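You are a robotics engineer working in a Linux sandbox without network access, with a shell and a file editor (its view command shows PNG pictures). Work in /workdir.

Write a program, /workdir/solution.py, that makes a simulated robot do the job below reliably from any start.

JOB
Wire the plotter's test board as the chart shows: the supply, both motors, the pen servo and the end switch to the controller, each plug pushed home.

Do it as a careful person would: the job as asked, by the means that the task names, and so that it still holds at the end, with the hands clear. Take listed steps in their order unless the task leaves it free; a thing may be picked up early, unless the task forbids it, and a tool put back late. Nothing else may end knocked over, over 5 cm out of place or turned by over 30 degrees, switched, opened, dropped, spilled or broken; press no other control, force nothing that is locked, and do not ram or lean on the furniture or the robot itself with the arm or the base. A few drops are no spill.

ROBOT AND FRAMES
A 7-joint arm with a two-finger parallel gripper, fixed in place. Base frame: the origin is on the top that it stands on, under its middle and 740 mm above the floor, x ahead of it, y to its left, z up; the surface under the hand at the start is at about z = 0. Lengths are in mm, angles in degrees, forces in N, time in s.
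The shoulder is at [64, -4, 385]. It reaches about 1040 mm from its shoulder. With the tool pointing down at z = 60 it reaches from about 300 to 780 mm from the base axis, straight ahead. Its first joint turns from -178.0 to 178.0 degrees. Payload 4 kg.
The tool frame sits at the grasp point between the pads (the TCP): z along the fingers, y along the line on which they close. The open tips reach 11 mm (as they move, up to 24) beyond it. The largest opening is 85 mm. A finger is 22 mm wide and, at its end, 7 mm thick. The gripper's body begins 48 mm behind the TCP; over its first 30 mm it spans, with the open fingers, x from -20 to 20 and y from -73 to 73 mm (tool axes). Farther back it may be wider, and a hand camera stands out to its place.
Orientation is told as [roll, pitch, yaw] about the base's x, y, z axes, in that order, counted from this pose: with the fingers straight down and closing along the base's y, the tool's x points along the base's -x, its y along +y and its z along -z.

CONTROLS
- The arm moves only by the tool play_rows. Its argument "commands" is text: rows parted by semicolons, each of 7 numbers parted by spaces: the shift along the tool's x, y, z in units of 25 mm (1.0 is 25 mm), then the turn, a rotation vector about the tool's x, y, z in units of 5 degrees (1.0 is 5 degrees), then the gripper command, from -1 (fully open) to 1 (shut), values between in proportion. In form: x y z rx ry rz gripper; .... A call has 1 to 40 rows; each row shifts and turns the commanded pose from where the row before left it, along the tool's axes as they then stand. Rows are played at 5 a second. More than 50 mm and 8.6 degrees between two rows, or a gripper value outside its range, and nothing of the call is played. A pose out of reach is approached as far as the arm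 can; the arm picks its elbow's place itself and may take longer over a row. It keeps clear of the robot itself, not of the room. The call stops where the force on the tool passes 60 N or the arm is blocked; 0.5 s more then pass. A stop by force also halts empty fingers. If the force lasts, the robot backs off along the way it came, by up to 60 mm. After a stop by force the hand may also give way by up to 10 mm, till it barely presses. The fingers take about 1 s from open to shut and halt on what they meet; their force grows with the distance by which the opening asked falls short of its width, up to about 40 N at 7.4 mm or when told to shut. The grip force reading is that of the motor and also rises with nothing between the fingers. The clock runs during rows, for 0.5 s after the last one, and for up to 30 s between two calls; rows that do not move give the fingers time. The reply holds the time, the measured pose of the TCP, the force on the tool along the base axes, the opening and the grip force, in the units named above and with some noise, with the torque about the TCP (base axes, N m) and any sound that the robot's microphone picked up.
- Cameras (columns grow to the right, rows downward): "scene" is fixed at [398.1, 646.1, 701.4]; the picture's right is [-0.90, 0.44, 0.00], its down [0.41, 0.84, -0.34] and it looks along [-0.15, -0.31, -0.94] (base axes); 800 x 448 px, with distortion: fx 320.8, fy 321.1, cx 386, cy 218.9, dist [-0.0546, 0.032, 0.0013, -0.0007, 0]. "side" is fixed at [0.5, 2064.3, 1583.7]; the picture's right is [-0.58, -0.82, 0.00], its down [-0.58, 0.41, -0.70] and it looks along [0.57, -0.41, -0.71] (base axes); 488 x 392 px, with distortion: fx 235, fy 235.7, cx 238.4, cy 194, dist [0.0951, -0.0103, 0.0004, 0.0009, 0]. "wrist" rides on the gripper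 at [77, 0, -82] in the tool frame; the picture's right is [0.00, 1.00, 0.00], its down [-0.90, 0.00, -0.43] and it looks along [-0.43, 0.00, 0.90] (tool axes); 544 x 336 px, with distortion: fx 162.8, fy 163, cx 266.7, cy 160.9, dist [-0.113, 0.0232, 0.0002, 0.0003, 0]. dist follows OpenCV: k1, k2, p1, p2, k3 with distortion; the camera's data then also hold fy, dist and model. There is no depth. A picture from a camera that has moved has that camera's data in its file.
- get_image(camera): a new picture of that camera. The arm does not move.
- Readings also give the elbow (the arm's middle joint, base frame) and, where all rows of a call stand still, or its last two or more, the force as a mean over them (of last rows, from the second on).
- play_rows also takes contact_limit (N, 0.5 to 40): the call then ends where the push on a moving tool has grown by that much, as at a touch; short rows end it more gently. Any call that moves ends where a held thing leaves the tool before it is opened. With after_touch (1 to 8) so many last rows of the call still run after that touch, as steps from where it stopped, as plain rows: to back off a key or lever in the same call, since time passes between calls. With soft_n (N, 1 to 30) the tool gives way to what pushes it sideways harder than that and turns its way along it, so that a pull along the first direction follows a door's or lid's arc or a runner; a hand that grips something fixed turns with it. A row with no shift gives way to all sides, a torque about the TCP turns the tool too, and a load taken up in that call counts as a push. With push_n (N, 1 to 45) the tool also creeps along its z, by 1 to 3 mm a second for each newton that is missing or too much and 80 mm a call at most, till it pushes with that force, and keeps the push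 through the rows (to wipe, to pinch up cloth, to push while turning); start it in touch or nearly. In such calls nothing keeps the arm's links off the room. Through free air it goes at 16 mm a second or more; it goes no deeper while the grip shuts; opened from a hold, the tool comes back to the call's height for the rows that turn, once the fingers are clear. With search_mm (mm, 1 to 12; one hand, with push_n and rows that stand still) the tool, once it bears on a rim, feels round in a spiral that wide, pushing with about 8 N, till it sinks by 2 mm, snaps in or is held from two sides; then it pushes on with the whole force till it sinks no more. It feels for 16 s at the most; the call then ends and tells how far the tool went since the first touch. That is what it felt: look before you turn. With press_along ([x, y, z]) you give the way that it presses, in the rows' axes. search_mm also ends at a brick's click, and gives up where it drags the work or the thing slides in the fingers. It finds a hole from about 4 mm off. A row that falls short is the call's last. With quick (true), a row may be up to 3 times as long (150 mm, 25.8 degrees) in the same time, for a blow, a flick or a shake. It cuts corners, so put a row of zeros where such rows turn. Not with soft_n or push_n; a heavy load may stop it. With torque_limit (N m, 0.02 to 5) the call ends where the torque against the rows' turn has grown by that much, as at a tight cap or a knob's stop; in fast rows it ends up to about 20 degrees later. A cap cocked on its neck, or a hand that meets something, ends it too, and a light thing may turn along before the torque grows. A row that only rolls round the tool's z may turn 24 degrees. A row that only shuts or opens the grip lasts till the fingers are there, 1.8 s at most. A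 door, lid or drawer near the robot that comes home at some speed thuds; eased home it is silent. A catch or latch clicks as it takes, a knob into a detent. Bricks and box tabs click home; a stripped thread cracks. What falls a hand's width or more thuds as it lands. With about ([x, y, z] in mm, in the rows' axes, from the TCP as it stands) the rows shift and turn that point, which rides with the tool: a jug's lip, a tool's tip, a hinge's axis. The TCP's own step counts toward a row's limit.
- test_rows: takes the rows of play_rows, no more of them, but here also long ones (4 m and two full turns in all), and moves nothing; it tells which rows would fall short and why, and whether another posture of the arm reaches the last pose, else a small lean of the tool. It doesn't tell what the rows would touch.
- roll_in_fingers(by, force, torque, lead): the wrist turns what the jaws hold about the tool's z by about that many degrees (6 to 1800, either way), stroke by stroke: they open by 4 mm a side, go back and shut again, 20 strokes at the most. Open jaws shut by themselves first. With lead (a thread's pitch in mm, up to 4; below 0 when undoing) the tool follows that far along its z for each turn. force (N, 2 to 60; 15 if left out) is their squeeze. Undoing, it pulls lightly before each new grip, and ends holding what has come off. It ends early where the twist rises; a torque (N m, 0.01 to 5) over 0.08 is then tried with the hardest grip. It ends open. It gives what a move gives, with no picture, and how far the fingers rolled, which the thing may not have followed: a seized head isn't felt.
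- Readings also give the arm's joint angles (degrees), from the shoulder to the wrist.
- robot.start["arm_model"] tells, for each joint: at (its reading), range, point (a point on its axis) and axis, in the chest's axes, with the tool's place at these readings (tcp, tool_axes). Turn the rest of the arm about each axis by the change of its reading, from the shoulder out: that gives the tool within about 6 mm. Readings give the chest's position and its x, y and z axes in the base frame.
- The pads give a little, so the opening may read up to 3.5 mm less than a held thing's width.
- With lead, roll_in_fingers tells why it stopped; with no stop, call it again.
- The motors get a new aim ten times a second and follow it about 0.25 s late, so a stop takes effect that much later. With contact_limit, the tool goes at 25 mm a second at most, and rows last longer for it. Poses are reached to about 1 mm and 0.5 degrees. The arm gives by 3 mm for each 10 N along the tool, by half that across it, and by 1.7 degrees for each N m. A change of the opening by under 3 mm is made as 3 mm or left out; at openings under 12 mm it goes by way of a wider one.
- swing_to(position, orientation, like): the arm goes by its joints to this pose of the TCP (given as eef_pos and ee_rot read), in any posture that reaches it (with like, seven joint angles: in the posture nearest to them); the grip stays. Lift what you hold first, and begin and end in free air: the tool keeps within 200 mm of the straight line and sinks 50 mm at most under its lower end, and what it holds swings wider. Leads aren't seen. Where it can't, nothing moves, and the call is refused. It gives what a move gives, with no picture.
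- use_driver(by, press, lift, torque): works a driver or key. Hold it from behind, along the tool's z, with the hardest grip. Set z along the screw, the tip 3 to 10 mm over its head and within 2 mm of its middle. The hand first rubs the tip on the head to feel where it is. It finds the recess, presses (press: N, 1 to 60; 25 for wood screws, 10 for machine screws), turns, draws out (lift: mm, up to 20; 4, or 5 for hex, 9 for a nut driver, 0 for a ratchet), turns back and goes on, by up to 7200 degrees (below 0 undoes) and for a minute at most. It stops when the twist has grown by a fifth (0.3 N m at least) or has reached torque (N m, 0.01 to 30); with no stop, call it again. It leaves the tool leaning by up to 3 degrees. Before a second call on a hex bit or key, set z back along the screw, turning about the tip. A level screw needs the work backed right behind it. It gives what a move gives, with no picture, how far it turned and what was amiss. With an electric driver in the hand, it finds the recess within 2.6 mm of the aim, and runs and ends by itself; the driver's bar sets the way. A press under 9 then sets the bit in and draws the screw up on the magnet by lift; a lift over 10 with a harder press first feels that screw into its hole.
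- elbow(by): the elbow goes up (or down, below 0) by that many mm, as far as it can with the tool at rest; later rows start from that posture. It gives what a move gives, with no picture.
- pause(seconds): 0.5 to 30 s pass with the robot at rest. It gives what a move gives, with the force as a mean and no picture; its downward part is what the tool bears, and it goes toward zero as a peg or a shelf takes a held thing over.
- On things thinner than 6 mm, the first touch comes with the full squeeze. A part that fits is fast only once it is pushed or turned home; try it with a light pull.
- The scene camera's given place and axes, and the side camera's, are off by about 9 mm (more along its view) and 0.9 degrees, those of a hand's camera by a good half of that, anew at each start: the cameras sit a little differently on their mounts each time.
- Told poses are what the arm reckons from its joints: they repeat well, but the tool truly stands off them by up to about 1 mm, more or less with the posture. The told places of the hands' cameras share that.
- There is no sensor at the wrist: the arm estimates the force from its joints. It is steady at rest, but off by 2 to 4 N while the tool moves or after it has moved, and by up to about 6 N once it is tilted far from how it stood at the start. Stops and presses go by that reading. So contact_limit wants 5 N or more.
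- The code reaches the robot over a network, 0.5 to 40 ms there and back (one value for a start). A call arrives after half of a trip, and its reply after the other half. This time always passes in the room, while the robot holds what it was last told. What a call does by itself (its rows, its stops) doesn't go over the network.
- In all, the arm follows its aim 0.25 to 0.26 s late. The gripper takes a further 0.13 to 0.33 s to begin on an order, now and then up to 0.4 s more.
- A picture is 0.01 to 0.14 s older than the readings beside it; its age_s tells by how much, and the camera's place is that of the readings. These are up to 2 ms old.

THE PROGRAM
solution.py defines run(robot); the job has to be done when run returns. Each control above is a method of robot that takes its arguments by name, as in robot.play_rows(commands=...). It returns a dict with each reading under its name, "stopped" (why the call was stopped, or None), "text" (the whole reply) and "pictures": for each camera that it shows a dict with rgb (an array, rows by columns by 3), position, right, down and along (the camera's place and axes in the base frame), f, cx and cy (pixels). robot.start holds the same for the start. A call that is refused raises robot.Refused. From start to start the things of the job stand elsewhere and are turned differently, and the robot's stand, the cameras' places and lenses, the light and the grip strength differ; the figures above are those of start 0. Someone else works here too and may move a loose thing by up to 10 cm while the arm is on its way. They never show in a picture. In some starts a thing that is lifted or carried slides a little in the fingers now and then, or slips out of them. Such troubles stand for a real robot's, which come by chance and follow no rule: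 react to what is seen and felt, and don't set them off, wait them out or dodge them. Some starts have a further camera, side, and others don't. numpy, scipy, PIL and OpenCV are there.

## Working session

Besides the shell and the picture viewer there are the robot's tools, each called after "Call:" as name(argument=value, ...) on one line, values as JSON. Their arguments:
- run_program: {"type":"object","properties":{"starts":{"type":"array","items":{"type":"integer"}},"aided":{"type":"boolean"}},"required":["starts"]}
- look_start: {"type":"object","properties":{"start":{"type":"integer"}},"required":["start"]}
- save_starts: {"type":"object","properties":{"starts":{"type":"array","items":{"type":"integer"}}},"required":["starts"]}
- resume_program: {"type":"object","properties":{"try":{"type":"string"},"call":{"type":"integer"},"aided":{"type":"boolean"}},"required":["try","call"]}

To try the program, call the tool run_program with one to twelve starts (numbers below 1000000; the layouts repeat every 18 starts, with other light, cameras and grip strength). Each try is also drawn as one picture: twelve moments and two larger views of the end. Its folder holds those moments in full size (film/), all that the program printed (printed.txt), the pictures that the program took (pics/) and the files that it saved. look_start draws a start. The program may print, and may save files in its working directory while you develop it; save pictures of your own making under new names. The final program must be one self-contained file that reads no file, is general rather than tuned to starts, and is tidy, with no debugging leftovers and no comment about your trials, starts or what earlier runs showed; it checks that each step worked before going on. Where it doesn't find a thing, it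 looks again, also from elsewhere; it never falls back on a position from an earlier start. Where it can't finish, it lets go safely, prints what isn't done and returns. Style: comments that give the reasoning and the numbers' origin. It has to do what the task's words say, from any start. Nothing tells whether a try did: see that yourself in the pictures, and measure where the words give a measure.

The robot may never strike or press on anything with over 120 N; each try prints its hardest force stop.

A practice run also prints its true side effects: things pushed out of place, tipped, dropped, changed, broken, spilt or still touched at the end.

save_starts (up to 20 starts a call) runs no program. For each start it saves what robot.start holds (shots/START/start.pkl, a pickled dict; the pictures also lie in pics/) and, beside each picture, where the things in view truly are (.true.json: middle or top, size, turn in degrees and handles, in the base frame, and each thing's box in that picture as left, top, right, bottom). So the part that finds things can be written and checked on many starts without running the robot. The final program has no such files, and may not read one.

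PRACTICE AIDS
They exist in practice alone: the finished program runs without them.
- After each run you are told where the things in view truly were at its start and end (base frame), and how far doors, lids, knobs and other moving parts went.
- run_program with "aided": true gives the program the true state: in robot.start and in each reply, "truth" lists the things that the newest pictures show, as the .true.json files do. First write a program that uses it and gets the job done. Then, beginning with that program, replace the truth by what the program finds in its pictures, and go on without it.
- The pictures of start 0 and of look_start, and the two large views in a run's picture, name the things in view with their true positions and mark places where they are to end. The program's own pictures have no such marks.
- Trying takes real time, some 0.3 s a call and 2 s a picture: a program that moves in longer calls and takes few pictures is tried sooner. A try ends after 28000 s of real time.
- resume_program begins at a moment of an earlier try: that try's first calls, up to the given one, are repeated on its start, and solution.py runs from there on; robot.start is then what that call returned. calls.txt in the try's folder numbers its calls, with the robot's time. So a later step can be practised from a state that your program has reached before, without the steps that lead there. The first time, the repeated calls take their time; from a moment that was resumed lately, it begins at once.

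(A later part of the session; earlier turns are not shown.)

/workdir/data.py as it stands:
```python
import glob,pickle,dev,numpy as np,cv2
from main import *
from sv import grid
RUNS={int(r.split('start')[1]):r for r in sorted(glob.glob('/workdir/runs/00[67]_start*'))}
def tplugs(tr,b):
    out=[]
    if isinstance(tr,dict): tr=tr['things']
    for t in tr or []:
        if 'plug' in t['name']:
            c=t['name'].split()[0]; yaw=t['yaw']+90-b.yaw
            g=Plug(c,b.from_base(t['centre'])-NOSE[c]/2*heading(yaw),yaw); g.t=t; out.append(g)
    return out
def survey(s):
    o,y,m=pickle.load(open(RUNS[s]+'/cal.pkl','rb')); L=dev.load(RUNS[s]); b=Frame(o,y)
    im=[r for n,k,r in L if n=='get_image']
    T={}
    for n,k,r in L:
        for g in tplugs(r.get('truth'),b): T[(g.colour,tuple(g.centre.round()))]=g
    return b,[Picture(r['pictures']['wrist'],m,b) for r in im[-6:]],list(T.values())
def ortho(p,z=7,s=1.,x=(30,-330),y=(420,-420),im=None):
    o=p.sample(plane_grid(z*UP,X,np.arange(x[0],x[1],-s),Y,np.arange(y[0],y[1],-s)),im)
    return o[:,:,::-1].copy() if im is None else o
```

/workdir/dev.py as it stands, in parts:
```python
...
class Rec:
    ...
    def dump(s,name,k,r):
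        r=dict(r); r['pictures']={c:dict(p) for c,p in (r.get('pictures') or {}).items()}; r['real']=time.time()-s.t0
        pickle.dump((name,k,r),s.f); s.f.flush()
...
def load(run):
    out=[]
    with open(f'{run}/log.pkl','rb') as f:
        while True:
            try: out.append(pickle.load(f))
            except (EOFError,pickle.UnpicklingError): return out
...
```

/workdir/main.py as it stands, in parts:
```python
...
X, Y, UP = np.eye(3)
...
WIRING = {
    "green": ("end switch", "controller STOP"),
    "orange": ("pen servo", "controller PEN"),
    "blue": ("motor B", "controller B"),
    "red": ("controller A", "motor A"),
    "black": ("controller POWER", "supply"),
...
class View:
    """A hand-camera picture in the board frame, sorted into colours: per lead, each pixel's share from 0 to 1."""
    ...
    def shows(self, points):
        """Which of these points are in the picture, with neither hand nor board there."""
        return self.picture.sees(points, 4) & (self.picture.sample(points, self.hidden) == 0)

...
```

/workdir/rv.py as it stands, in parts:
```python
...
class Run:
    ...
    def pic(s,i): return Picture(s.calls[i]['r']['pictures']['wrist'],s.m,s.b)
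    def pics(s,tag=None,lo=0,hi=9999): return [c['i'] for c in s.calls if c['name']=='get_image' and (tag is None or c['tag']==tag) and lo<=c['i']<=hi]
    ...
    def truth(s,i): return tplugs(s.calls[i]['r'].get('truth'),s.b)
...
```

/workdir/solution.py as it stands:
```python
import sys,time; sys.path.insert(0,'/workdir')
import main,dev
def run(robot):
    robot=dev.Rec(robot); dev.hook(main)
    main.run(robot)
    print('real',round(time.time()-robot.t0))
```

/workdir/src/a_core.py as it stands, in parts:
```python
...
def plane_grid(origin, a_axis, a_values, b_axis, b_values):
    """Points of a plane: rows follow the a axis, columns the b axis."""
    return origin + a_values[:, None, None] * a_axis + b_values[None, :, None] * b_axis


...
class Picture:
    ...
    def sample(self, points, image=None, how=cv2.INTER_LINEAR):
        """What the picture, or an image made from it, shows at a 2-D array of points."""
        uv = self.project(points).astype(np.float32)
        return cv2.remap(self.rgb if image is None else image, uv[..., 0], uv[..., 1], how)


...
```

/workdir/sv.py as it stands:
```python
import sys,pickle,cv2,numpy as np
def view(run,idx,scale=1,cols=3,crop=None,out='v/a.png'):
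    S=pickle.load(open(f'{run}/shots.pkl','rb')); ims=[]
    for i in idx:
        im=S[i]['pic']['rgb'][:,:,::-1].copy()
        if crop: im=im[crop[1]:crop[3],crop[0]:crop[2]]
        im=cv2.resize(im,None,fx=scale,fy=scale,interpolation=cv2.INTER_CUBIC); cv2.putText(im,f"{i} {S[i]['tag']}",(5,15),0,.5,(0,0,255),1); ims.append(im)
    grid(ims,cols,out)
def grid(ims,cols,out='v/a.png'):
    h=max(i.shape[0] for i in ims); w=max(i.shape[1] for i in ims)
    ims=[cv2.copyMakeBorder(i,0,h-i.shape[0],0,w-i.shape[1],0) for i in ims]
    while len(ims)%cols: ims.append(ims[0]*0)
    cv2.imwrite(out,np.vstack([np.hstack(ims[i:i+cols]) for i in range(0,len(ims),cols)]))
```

```bash
cd /workdir && cat > t5.py <<'E'
from rv import *
import glob,pickle
XS,YS=np.arange(-280.,-8),np.arange(-400.,400)
G=plane_grid(3*UP,X,XS,Y,YS)
S={}
for r in sorted(glob.glob('runs/01[236]_start*')):
    k=int(r.split('start')[1])
    if k%18 not in (0,5,8,9,10,13,14,15,17,4,2): continue
    R=Run(r); I=R.pics('__init__')[:2]
    V=sorted([View(R.pic(i),85.) for i in I],key=lambda v:v.picture.place[1]); mid=np.mean([v.picture.place[1] for v in V])
    maps={c:np.zeros(G.shape[:2],np.float32) for c in WIRING}; rgb=np.zeros((*G.shape[:2],3),np.uint8)
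    for v,m in zip(V,(YS<=mid,YS>mid)):
        sh=v.shows(G)&m; rgb[sh]=v.picture.sample(G,how=cv2.INTER_CUBIC)[sh]
        for c in WIRING: maps[c][sh]=v.picture.sample(G,v.share[c].astype(np.float32))[sh]
    T={}
    for i in I:
        for g in R.truth(i): T[g.t['name']]=g
    S[r[5:]]=(maps,rgb,[(g.colour,g.centre,g.yaw) for g in T.values()])
pickle.dump(S,open('maps.pkl','wb')); print(list(S))
E
python3 t5.py
cat > t6.py <<'E'
from rv import *
import pickle
S=pickle.load(open('maps.pkl','rb'))
XS,YS=np.arange(-280.,-8),np.arange(-400.,400)
COL={'red':(0,0,255),'orange':(0,165,255),'green':(0,200,0),'blue':(255,80,0),'black':(255,255,255)}
def free(maps,c,centre):
    own=maps[c]; others=np.max([maps[o] for o in maps if o!=c],axis=0)
    over=(others>0.25)&(others>own)
    path=((cv2.dilate(own,np.ones((3,3),np.uint8))>0.3)&~over).astype(np.uint8)
    reached=np.zeros_like(path); cv2.circle(reached,(int(centre[1]-YS[0]),int(centre[0]-XS[0])),8,1,-1); reached&=path
    front=reached; K=[np.ones((3,3),np.uint8),cv2.getStructuringElement(cv2.MORPH_CROSS,(3,3))]
    for n in range(380):
        g=cv2.dilate(reached,K[n%2])&path&~reached
        if not g.any(): break
        front=g; reached=reached|g
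    near=cv2.dilate(front,np.ones((9,9),np.uint8))>0
    o=max((o for o in maps if o!=c),key=lambda o:maps[o][near].sum()) if near.any() else None
    return n,(o if o and maps[o][near].max()>.3 else None),front
ims=[]
for name,(maps,rgb,T) in sorted(S.items(),key=lambda kv:int(kv[0].split('start')[1])%18):
    out=[]; im=rgb[:,:,::-1].copy()
    for c,centre,yaw in sorted(T,key=lambda t:-t[1][1]):
        n,o,front=free(maps,c,centre)
        if o: out.append(f'{c}@{centre[1]:.0f}:{n}<{o}'); im[cv2.dilate(front,np.ones((3,3),np.uint8))>0]=(255,0,255)
        elif n<330: out.append(f'({c}:{n})')
    print(name,int(name.split('start')[1])%18,' '.join(out))
E
python3 t6.py
```

```text
['012_start0', '012_start13', '012_start15', '012_start2', '012_start4', '013_start10', '013_start14', '013_start17', '013_start18', '013_start2', '013_start33', '013_start5', '013_start8', '013_start9', '016_start0', '016_start13', '016_start17', '016_start23', '016_start31', '016_start41', '016_start49', '016_start5', '016_start59', '016_start67']
012_start0 0 (red:86) orange@164:160<red green@-9:365<black black@-104:178<green
013_start18 0 (red:85) orange@163:160<red green@-10:365<black black@-105:175<green
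016_start0 0 (red:86) orange@164:160<red green@-9:367<black black@-104:199<green
012_start2 2 (red:110) green@-20:339<black (blue:75)
013_start2 2 (red:109) green@-20:126<black (blue:75)
012_start4 4 (orange:157)
013_start5 5 red@238:346<black orange@104:161<red green@-68:50<black black@-167:214<green (blue:107)
016_start23 5 red@237:345<black orange@103:162<red green@-69:48<black black@-168:215<green (blue:108)
016_start41 5 orange@103:162<red green@-68:50<black black@-168:216<green (blue:108)
016_start5 5 red@238:346<black orange@104:161<red green@-68:51<black black@-167:213<green (blue:107)
016_start59 5 red@238:343<black orange@104:162<red green@-68:48<black black@-167:215<green (blue:107)
013_start8 8 (red:148) green@9:364<black black@-175:66<blue
013_start9 9 (red:119) green@-63:308<black black@-144:79<blue (blue:88)
013_start10 10 black@-65:87<green (blue:142)
012_start13 13 green@-33:157<orange black@-147:224<blue blue@-259:102<black
016_start13 13 green@-32:64<black black@-147:226<blue blue@-258:101<black
016_start31 13 green@-32:154<orange black@-147:225<blue blue@-258:103<black
016_start49 13 red@208:363<black green@-31:155<orange black@-146:38<blue blue@-257:102<black
016_start67 13 green@-32:155<orange black@-147:38<blue blue@-258:103<black
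013_start14 14 green@-44:342<black black@-93:130<green (blue:89)
012_start15 15 (red:101) green@-19:337<black (blue:77)
013_start33 15 (red:96) (blue:77)
013_start17 17 (red:145) orange@2:113<black green@-44:123<orange (black:149) (blue:117)
016_start17 17 (red:145) orange@2:113<black green@-44:124<orange (black:149) (blue:117)
```

```bash
cd /workdir && sed -i "s/T\[g.t\['name'\]\]=g/T[(g.colour,*(g.centre\/5).round())]=g/" t5.py && python3 t5.py >/dev/null && python3 t6.py
```

```text
012_start0 0 (red:98) orange@216:155<red (red:86) orange@164:160<red green@49:366<black green@-9:365<black (black:131) black@-104:178<green
013_start18 0 (red:97) orange@215:155<red (red:85) orange@163:160<red green@-10:365<black black@-50:126<green black@-105:175<green
016_start0 0 (red:98) orange@216:154<red (red:86) orange@164:160<red green@49:367<black green@-9:367<black black@-49:123<green black@-104:199<green
012_start2 2 (red:118) (red:110) green@-20:339<black (blue:109) (blue:75)
013_start2 2 (red:118) (red:109) green@36:189<black green@-20:126<black (blue:109) (blue:75)
012_start4 4 (orange:139) (orange:157) green@27:362<black
013_start5 5 red@292:346<black red@238:346<black orange@160:115<red orange@104:161<red green@-19:263<black green@-68:50<black black@-109:136<green black@-167:214<green (blue:120) (blue:107)
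016_start23 5 red@237:345<black orange@159:115<red orange@103:162<red green@-20:264<black green@-69:48<black black@-110:127<green black@-168:215<green (blue:121) (blue:108)
016_start41 5 orange@159:114<red orange@103:162<red green@-19:261<black green@-68:50<black black@-109:117<green black@-168:216<green (blue:121) (blue:108)
016_start5 5 red@238:346<black orange@160:116<red orange@104:161<red green@-19:263<black green@-68:51<black black@-109:133<green black@-167:213<green (blue:120) (blue:107)
016_start59 5 red@238:343<black orange@160:114<red orange@104:162<red green@-19:249<black green@-68:48<black black@-109:116<green black@-167:215<green (blue:120) (blue:107)
013_start8 8 (red:153) (red:148) green@67:363<black green@9:364<black black@-127:121<blue black@-175:66<blue
013_start9 9 (red:87) (red:119) green@-3:21<black green@-63:308<black (black:110) black@-144:79<blue (blue:88) (blue:88)
013_start10 10 green@10:356<black black@-5:85<green black@-65:87<green (blue:130) (blue:142)
012_start13 13 green@24:67<black green@-33:157<orange black@-101:81<blue black@-147:224<blue blue@-209:63<black blue@-259:102<black
016_start13 13 green@24:29<black green@-32:64<black black@-100:80<blue black@-147:226<blue blue@-208:63<black blue@-258:101<black
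016_start31 13 green@24:69<orange green@-32:154<orange black@-100:81<blue black@-147:225<blue blue@-209:64<black blue@-258:103<black
016_start49 13 red@208:363<black green@25:68<black green@-31:155<orange black@-99:81<blue black@-146:38<blue blue@-208:213<black blue@-257:102<black
016_start67 13 green@24:67<orange green@-32:155<orange black@-100:81<blue black@-147:38<blue blue@-209:215<black blue@-258:103<black
013_start14 14 green@6:343<black black@-33:205<green green@-44:342<black black@-93:130<green (blue:92) (blue:89)
012_start15 15 (red:77) (red:101) green@34:335<black green@-19:337<black (blue:64) (blue:77)
013_start33 15 (red:75) (red:96) green@33:338<black (blue:64) (blue:77)
013_start17 17 (red:115) (red:145) (orange:78) green@16:121<orange orange@2:113<black green@-44:123<orange (black:159) (black:149) (blue:117) (blue:117)
016_start17 17 (red:115) (red:145) (orange:78) green@16:120<orange orange@2:113<black green@-44:124<orange (black:158) (black:149) (blue:117) (blue:117)
```

```bash
cd /workdir && cat > t7.py <<'E'
from rv import *
import pickle
S=pickle.load(open('maps.pkl','rb'))
ims=[]
for name in ['013_start2','013_start9','016_start13','016_start17','013_start5','016_start49']:
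    maps,rgb,T=S[name]
    cut=np.s_[::-1,650:120:-1]
    col={'red':(0,0,1),'orange':(0,.6,1),'green':(0,1,0),'blue':(1,.3,0),'black':(1,1,1)}
    m=sum(maps[c][...,None]*np.array(col[c]) for c in col)
    ims+=[cv2.resize(a[cut],None,fx=1.5,fy=1.5,interpolation=cv2.INTER_NEAREST) for a in (rgb[:,:,::-1].copy(),(m*255).clip(0,255).astype(np.uint8))]
grid(ims[:8],2)
E
python3 t7.py
```

```text
(no output)
```

View /workdir/v/a.png

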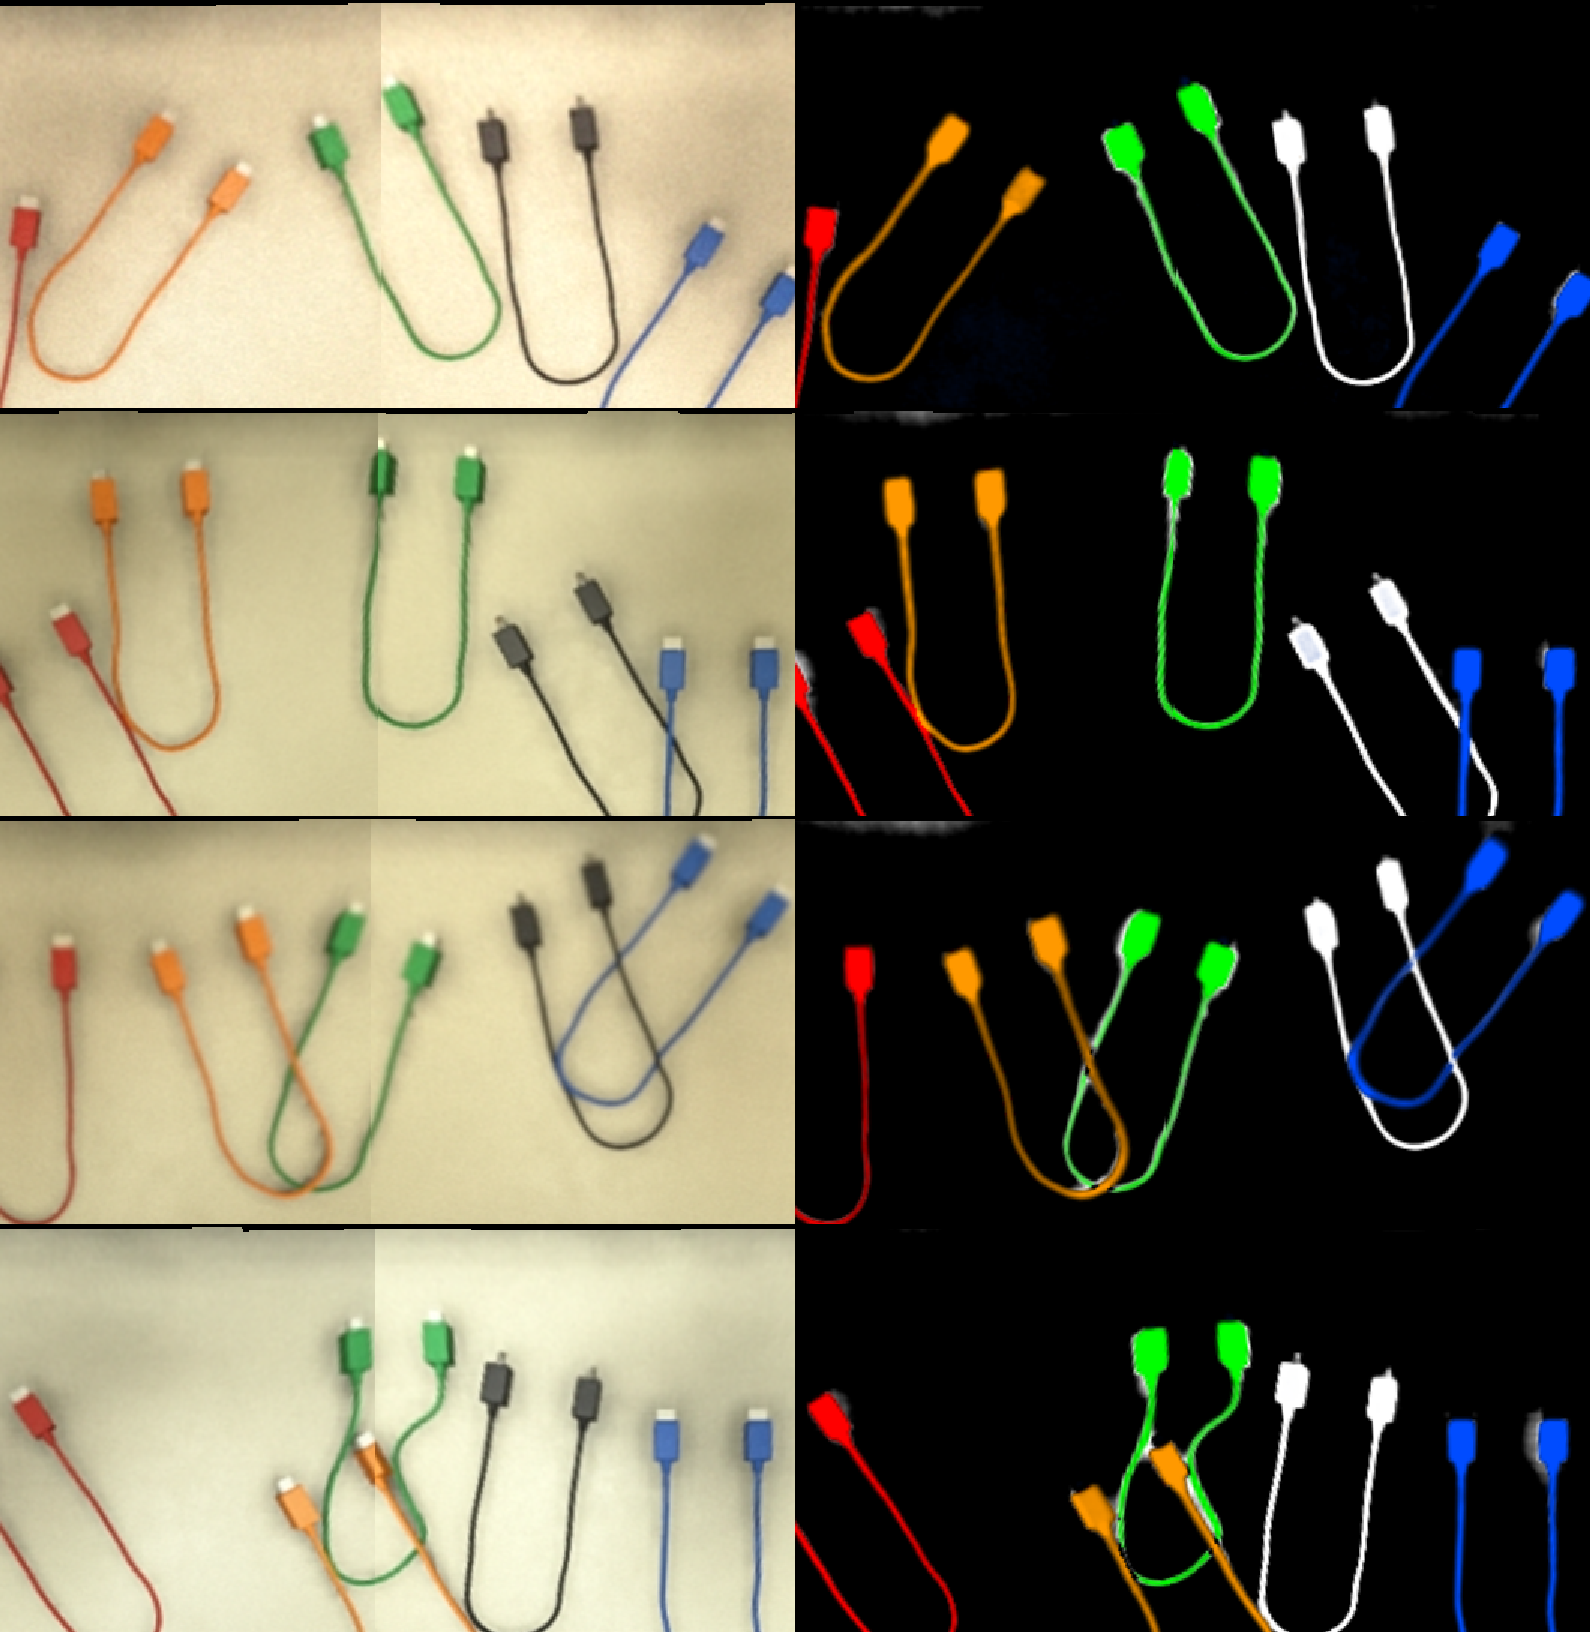

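```bash
cd /workdir && cat runs/015_start11/solution.py; for k in 11 29 47 65 83 101; do echo == $k; cut -c1-200 runs/015_start$k/printed.txt | tail -12; done
```

```text
import sys,time,os; sys.path.insert(0,'/workdir')
import main,dev,cv2
from main import *
from data import tplugs
V={
 'A':[(-65,0,400,180),(-75,0,355,180),(-130,0,315,180),(-180,10,255,170),(-190,50,200,125),(-130,85,150,70),(-50,80,115,25),(0,62,90,0)],
 'early':[(-65,0,400,180),(-75,0,355,180),(-130,10,315,160),(-165,40,255,110),(-130,70,200,60),(-70,80,150,20),(0,62,90,0)],
 'late':[(-65,0,400,180),(-75,0,355,180),(-130,0,315,180),(-190,0,245,180),(-220,30,170,160),(-200,90,120,100),(-110,110,100,40),(0,62,90,0)],
 'short':[(-50,35,400,135),(-58,42,355,135),(-100,80,315,135),(-130,120,255,110),(-110,150,190,65),(-50,130,130,20),(0,90,90,0)],
 'half':[(0,65,400,90),(0,75,355,90),(-10,130,315,85),(-10,170,255,55),(20,170,190,20),(50,150,130,0),(70,120,90,0)],
 'straightdown':[(-65,0,400,180),(-75,0,355,180),(-110,0,320,170),(-110,30,250,110),(-60,60,170,40),(0,62,90,0)],
}
def T(arm,colour,M,side):
    r=arm.robot.get_image(camera='scene')
    G=[g for g in tplugs(r.get('truth'),arm.frame) if g.colour==colour]
    return sorted(G,key=lambda g:-g.centre[2])
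def run(robot):
    k=int(os.getcwd().split('start')[-1].split('/')[0]) if 'start' in os.getcwd() else -1
    robot=dev.Rec(robot); dev.hook(main)
    arm=Arm(robot); arm.enter(main.locate_board(arm)); job=Job(arm)
    name=list(V)[(k//18)%len(V)]; print(name,os.getcwd()[-20:])
    colour='blue'; y0=-250
    for side,M in ((-1,[-80,-420,0]),(1,[-80,-300,0]),(1,[-80,-470,0]),(-1,[-80,-240,0])):
        v=View(arm.look_from([-110,y0,200],[0,0,0],85.),85.); P=sorted(find_plugs(v,colour,(-280,-600),(-5,-100))[:2],key=lambda p:p.centre[1])
        if len(P)<2: print('lost',len(P)); break
        plug,mate=P[::-side]
        hold,_=job.take(plug,None)
        if hold is None: print('no hold'); break
        top=mate.point([-45,0,0]); att=arm.aim_attitude.copy()
        arm.move(arm.into_reach(at_height(top,250),att),att,step=15,rest=0); arm.move(arm.into_reach(at_height(top,420),att),att,step=15)
        out=[]
        for j,(x,y,z,yaw) in enumerate(V[name]):
            p=np.array(M,float)+[x,y*side,z]; att=np.array([yaw*side,0,0.]); lj=arm.last_joint(p,att); att[0]-=lj-np.clip(lj,-164,164)
            arm.move(p,att,step=15,rest=8 if j==0 else 0)
            if j>2:
                arm.move(rest=1); G=T(arm,colour,M,side); out.append(G[-1].t['foot_top_z'][1]-G[-1].t['foot_top_z'][0] if G else 0)
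        touch_down(arm,at_height(arm.aim,26),att); let_go(arm); arm.rise_to(105)
        y0=M[1]+30*side; dev.tag('after'); arm.look_from([-110,y0,200],[0,0,0],85.)
        print(side,round(arm.width),[int(o) for o in out],[(dev.fmt((g.centre-M)[:2].round()*[1,side]),round(g.yaw*side),g.t['foot_top_z']) for g in T(arm,colour,M,side)])
== 11
A dir/runs/015_start11
-1 85 [35, 16, 16, 13, 13] [('(-21.0,-30.0)', -16, [0.0, 13.0]), ('(3.0,62.0)', -3, [-1.0, 15.0])]
1 85 [26, 16, 16, 20, 16] [('(1.0,63.0)', -4, [-1.0, 16.0]), ('(-18.0,-23.0)', -14, [-1.0, 15.0])]
1 85 [27, 16, 16, 19, 20] [('(2.0,62.0)', -5, [-2.0, 18.0]), ('(-11.0,6.0)', 2, [-1.0, 15.0])]
-1 85 [29, 16, 16, 17, 18] [('(-16.0,9.0)', 8, [-2.0, 18.0]), ('(2.0,61.0)', -3, [-1.0, 18.0])]
== 29
early dir/runs/015_start29
-1 85 [34, 16, 16, 13] [('(-27.0,-30.0)', -19, [0.0, 13.0]), ('(1.0,63.0)', -5, [-1.0, 16.0])]
1 85 [28, 17, 16, 16] [('(1.0,63.0)', -5, [-1.0, 15.0]), ('(-23.0,-26.0)', -16, [-1.0, 15.0])]
1 85 [28, 17, 16, 20] [('(0.0,63.0)', -7, [-1.0, 18.0]), ('(-23.0,2.0)', -4, [-1.0, 15.0])]
-1 85 [29, 16, 16, 19] [('(-22.0,4.0)', 1, [-2.0, 18.0]), ('(1.0,63.0)', -5, [-1.0, 17.0])]
== 47
late dir/runs/015_start47
-1 85 [30, 16, 18, 13, 13] [('(-19.0,-31.0)', -16, [0.0, 13.0]), ('(1.0,63.0)', -3, [-1.0, 16.0])]
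1 85 [24, 16, 16, 16, 17] [('(1.0,63.0)', -4, [-1.0, 15.0]), ('(-21.0,-26.0)', -16, [-1.0, 15.0])]
1 85 [24, 16, 16, 17, 17] [('(0.0,63.0)', -7, [-2.0, 18.0]), ('(-12.0,12.0)', 3, [-1.0, 15.0])]
-1 85 [24, 16, 16, 21, 23] [('(-15.0,13.0)', 7, [-2.0, 18.0]), ('(1.0,62.0)', -5, [-1.0, 17.0])]
== 65
short dir/runs/015_start65
-1 85 [34, 16, 18, 13] [('(-6.0,33.0)', -1, [0.0, 13.0]), ('(0.0,89.0)', -5, [0.0, 15.0])]
1 85 [26, 16, 20, 14] [('(2.0,91.0)', -3, [-1.0, 15.0]), ('(-22.0,-7.0)', -19, [0.0, 14.0])]
1 85 [27, 16, 17, 14] [('(-0.0,92.0)', -7, [-1.0, 17.0]), ('(-20.0,19.0)', -11, [0.0, 14.0])]
-1 85 [29, 16, 16, 23] [('(-21.0,21.0)', -9, [-1.0, 17.0]), ('(2.0,90.0)', -8, [-1.0, 17.0])]
== 83
half dir/runs/015_start83
-1 85 [35, 16, 21, 13] [('(-2.0,9.0)', -51, [0.0, 13.0]), ('(72.0,120.0)', -12, [-1.0, 15.0])]
1 85 [28, 16, 16, 17] [('(66.0,120.0)', -3, [15.0, 40.0]), ('(4.0,17.0)', -44, [0.0, 14.0])]
lost 1
== 101
straightdown ir/runs/015_start101
-1 85 [31, 16, 13] [('(-12.0,-31.0)', -13, [0.0, 13.0]), ('(1.0,62.0)', -2, [-1.0, 16.0])]
1 85 [29, 16, 16] [('(2.0,62.0)', -3, [-1.0, 16.0]), ('(-13.0,-30.0)', -14, [-1.0, 15.0])]
1 85 [30, 16, 19] [('(2.0,63.0)', -4, [-2.0, 18.0]), ('(-7.0,7.0)', 3, [-1.0, 15.0])]
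-1 85 [30, 16, 18] [('(-9.0,7.0)', 10, [-2.0, 18.0]), ('(2.0,62.0)', -1, [-1.0, 17.0])]
```

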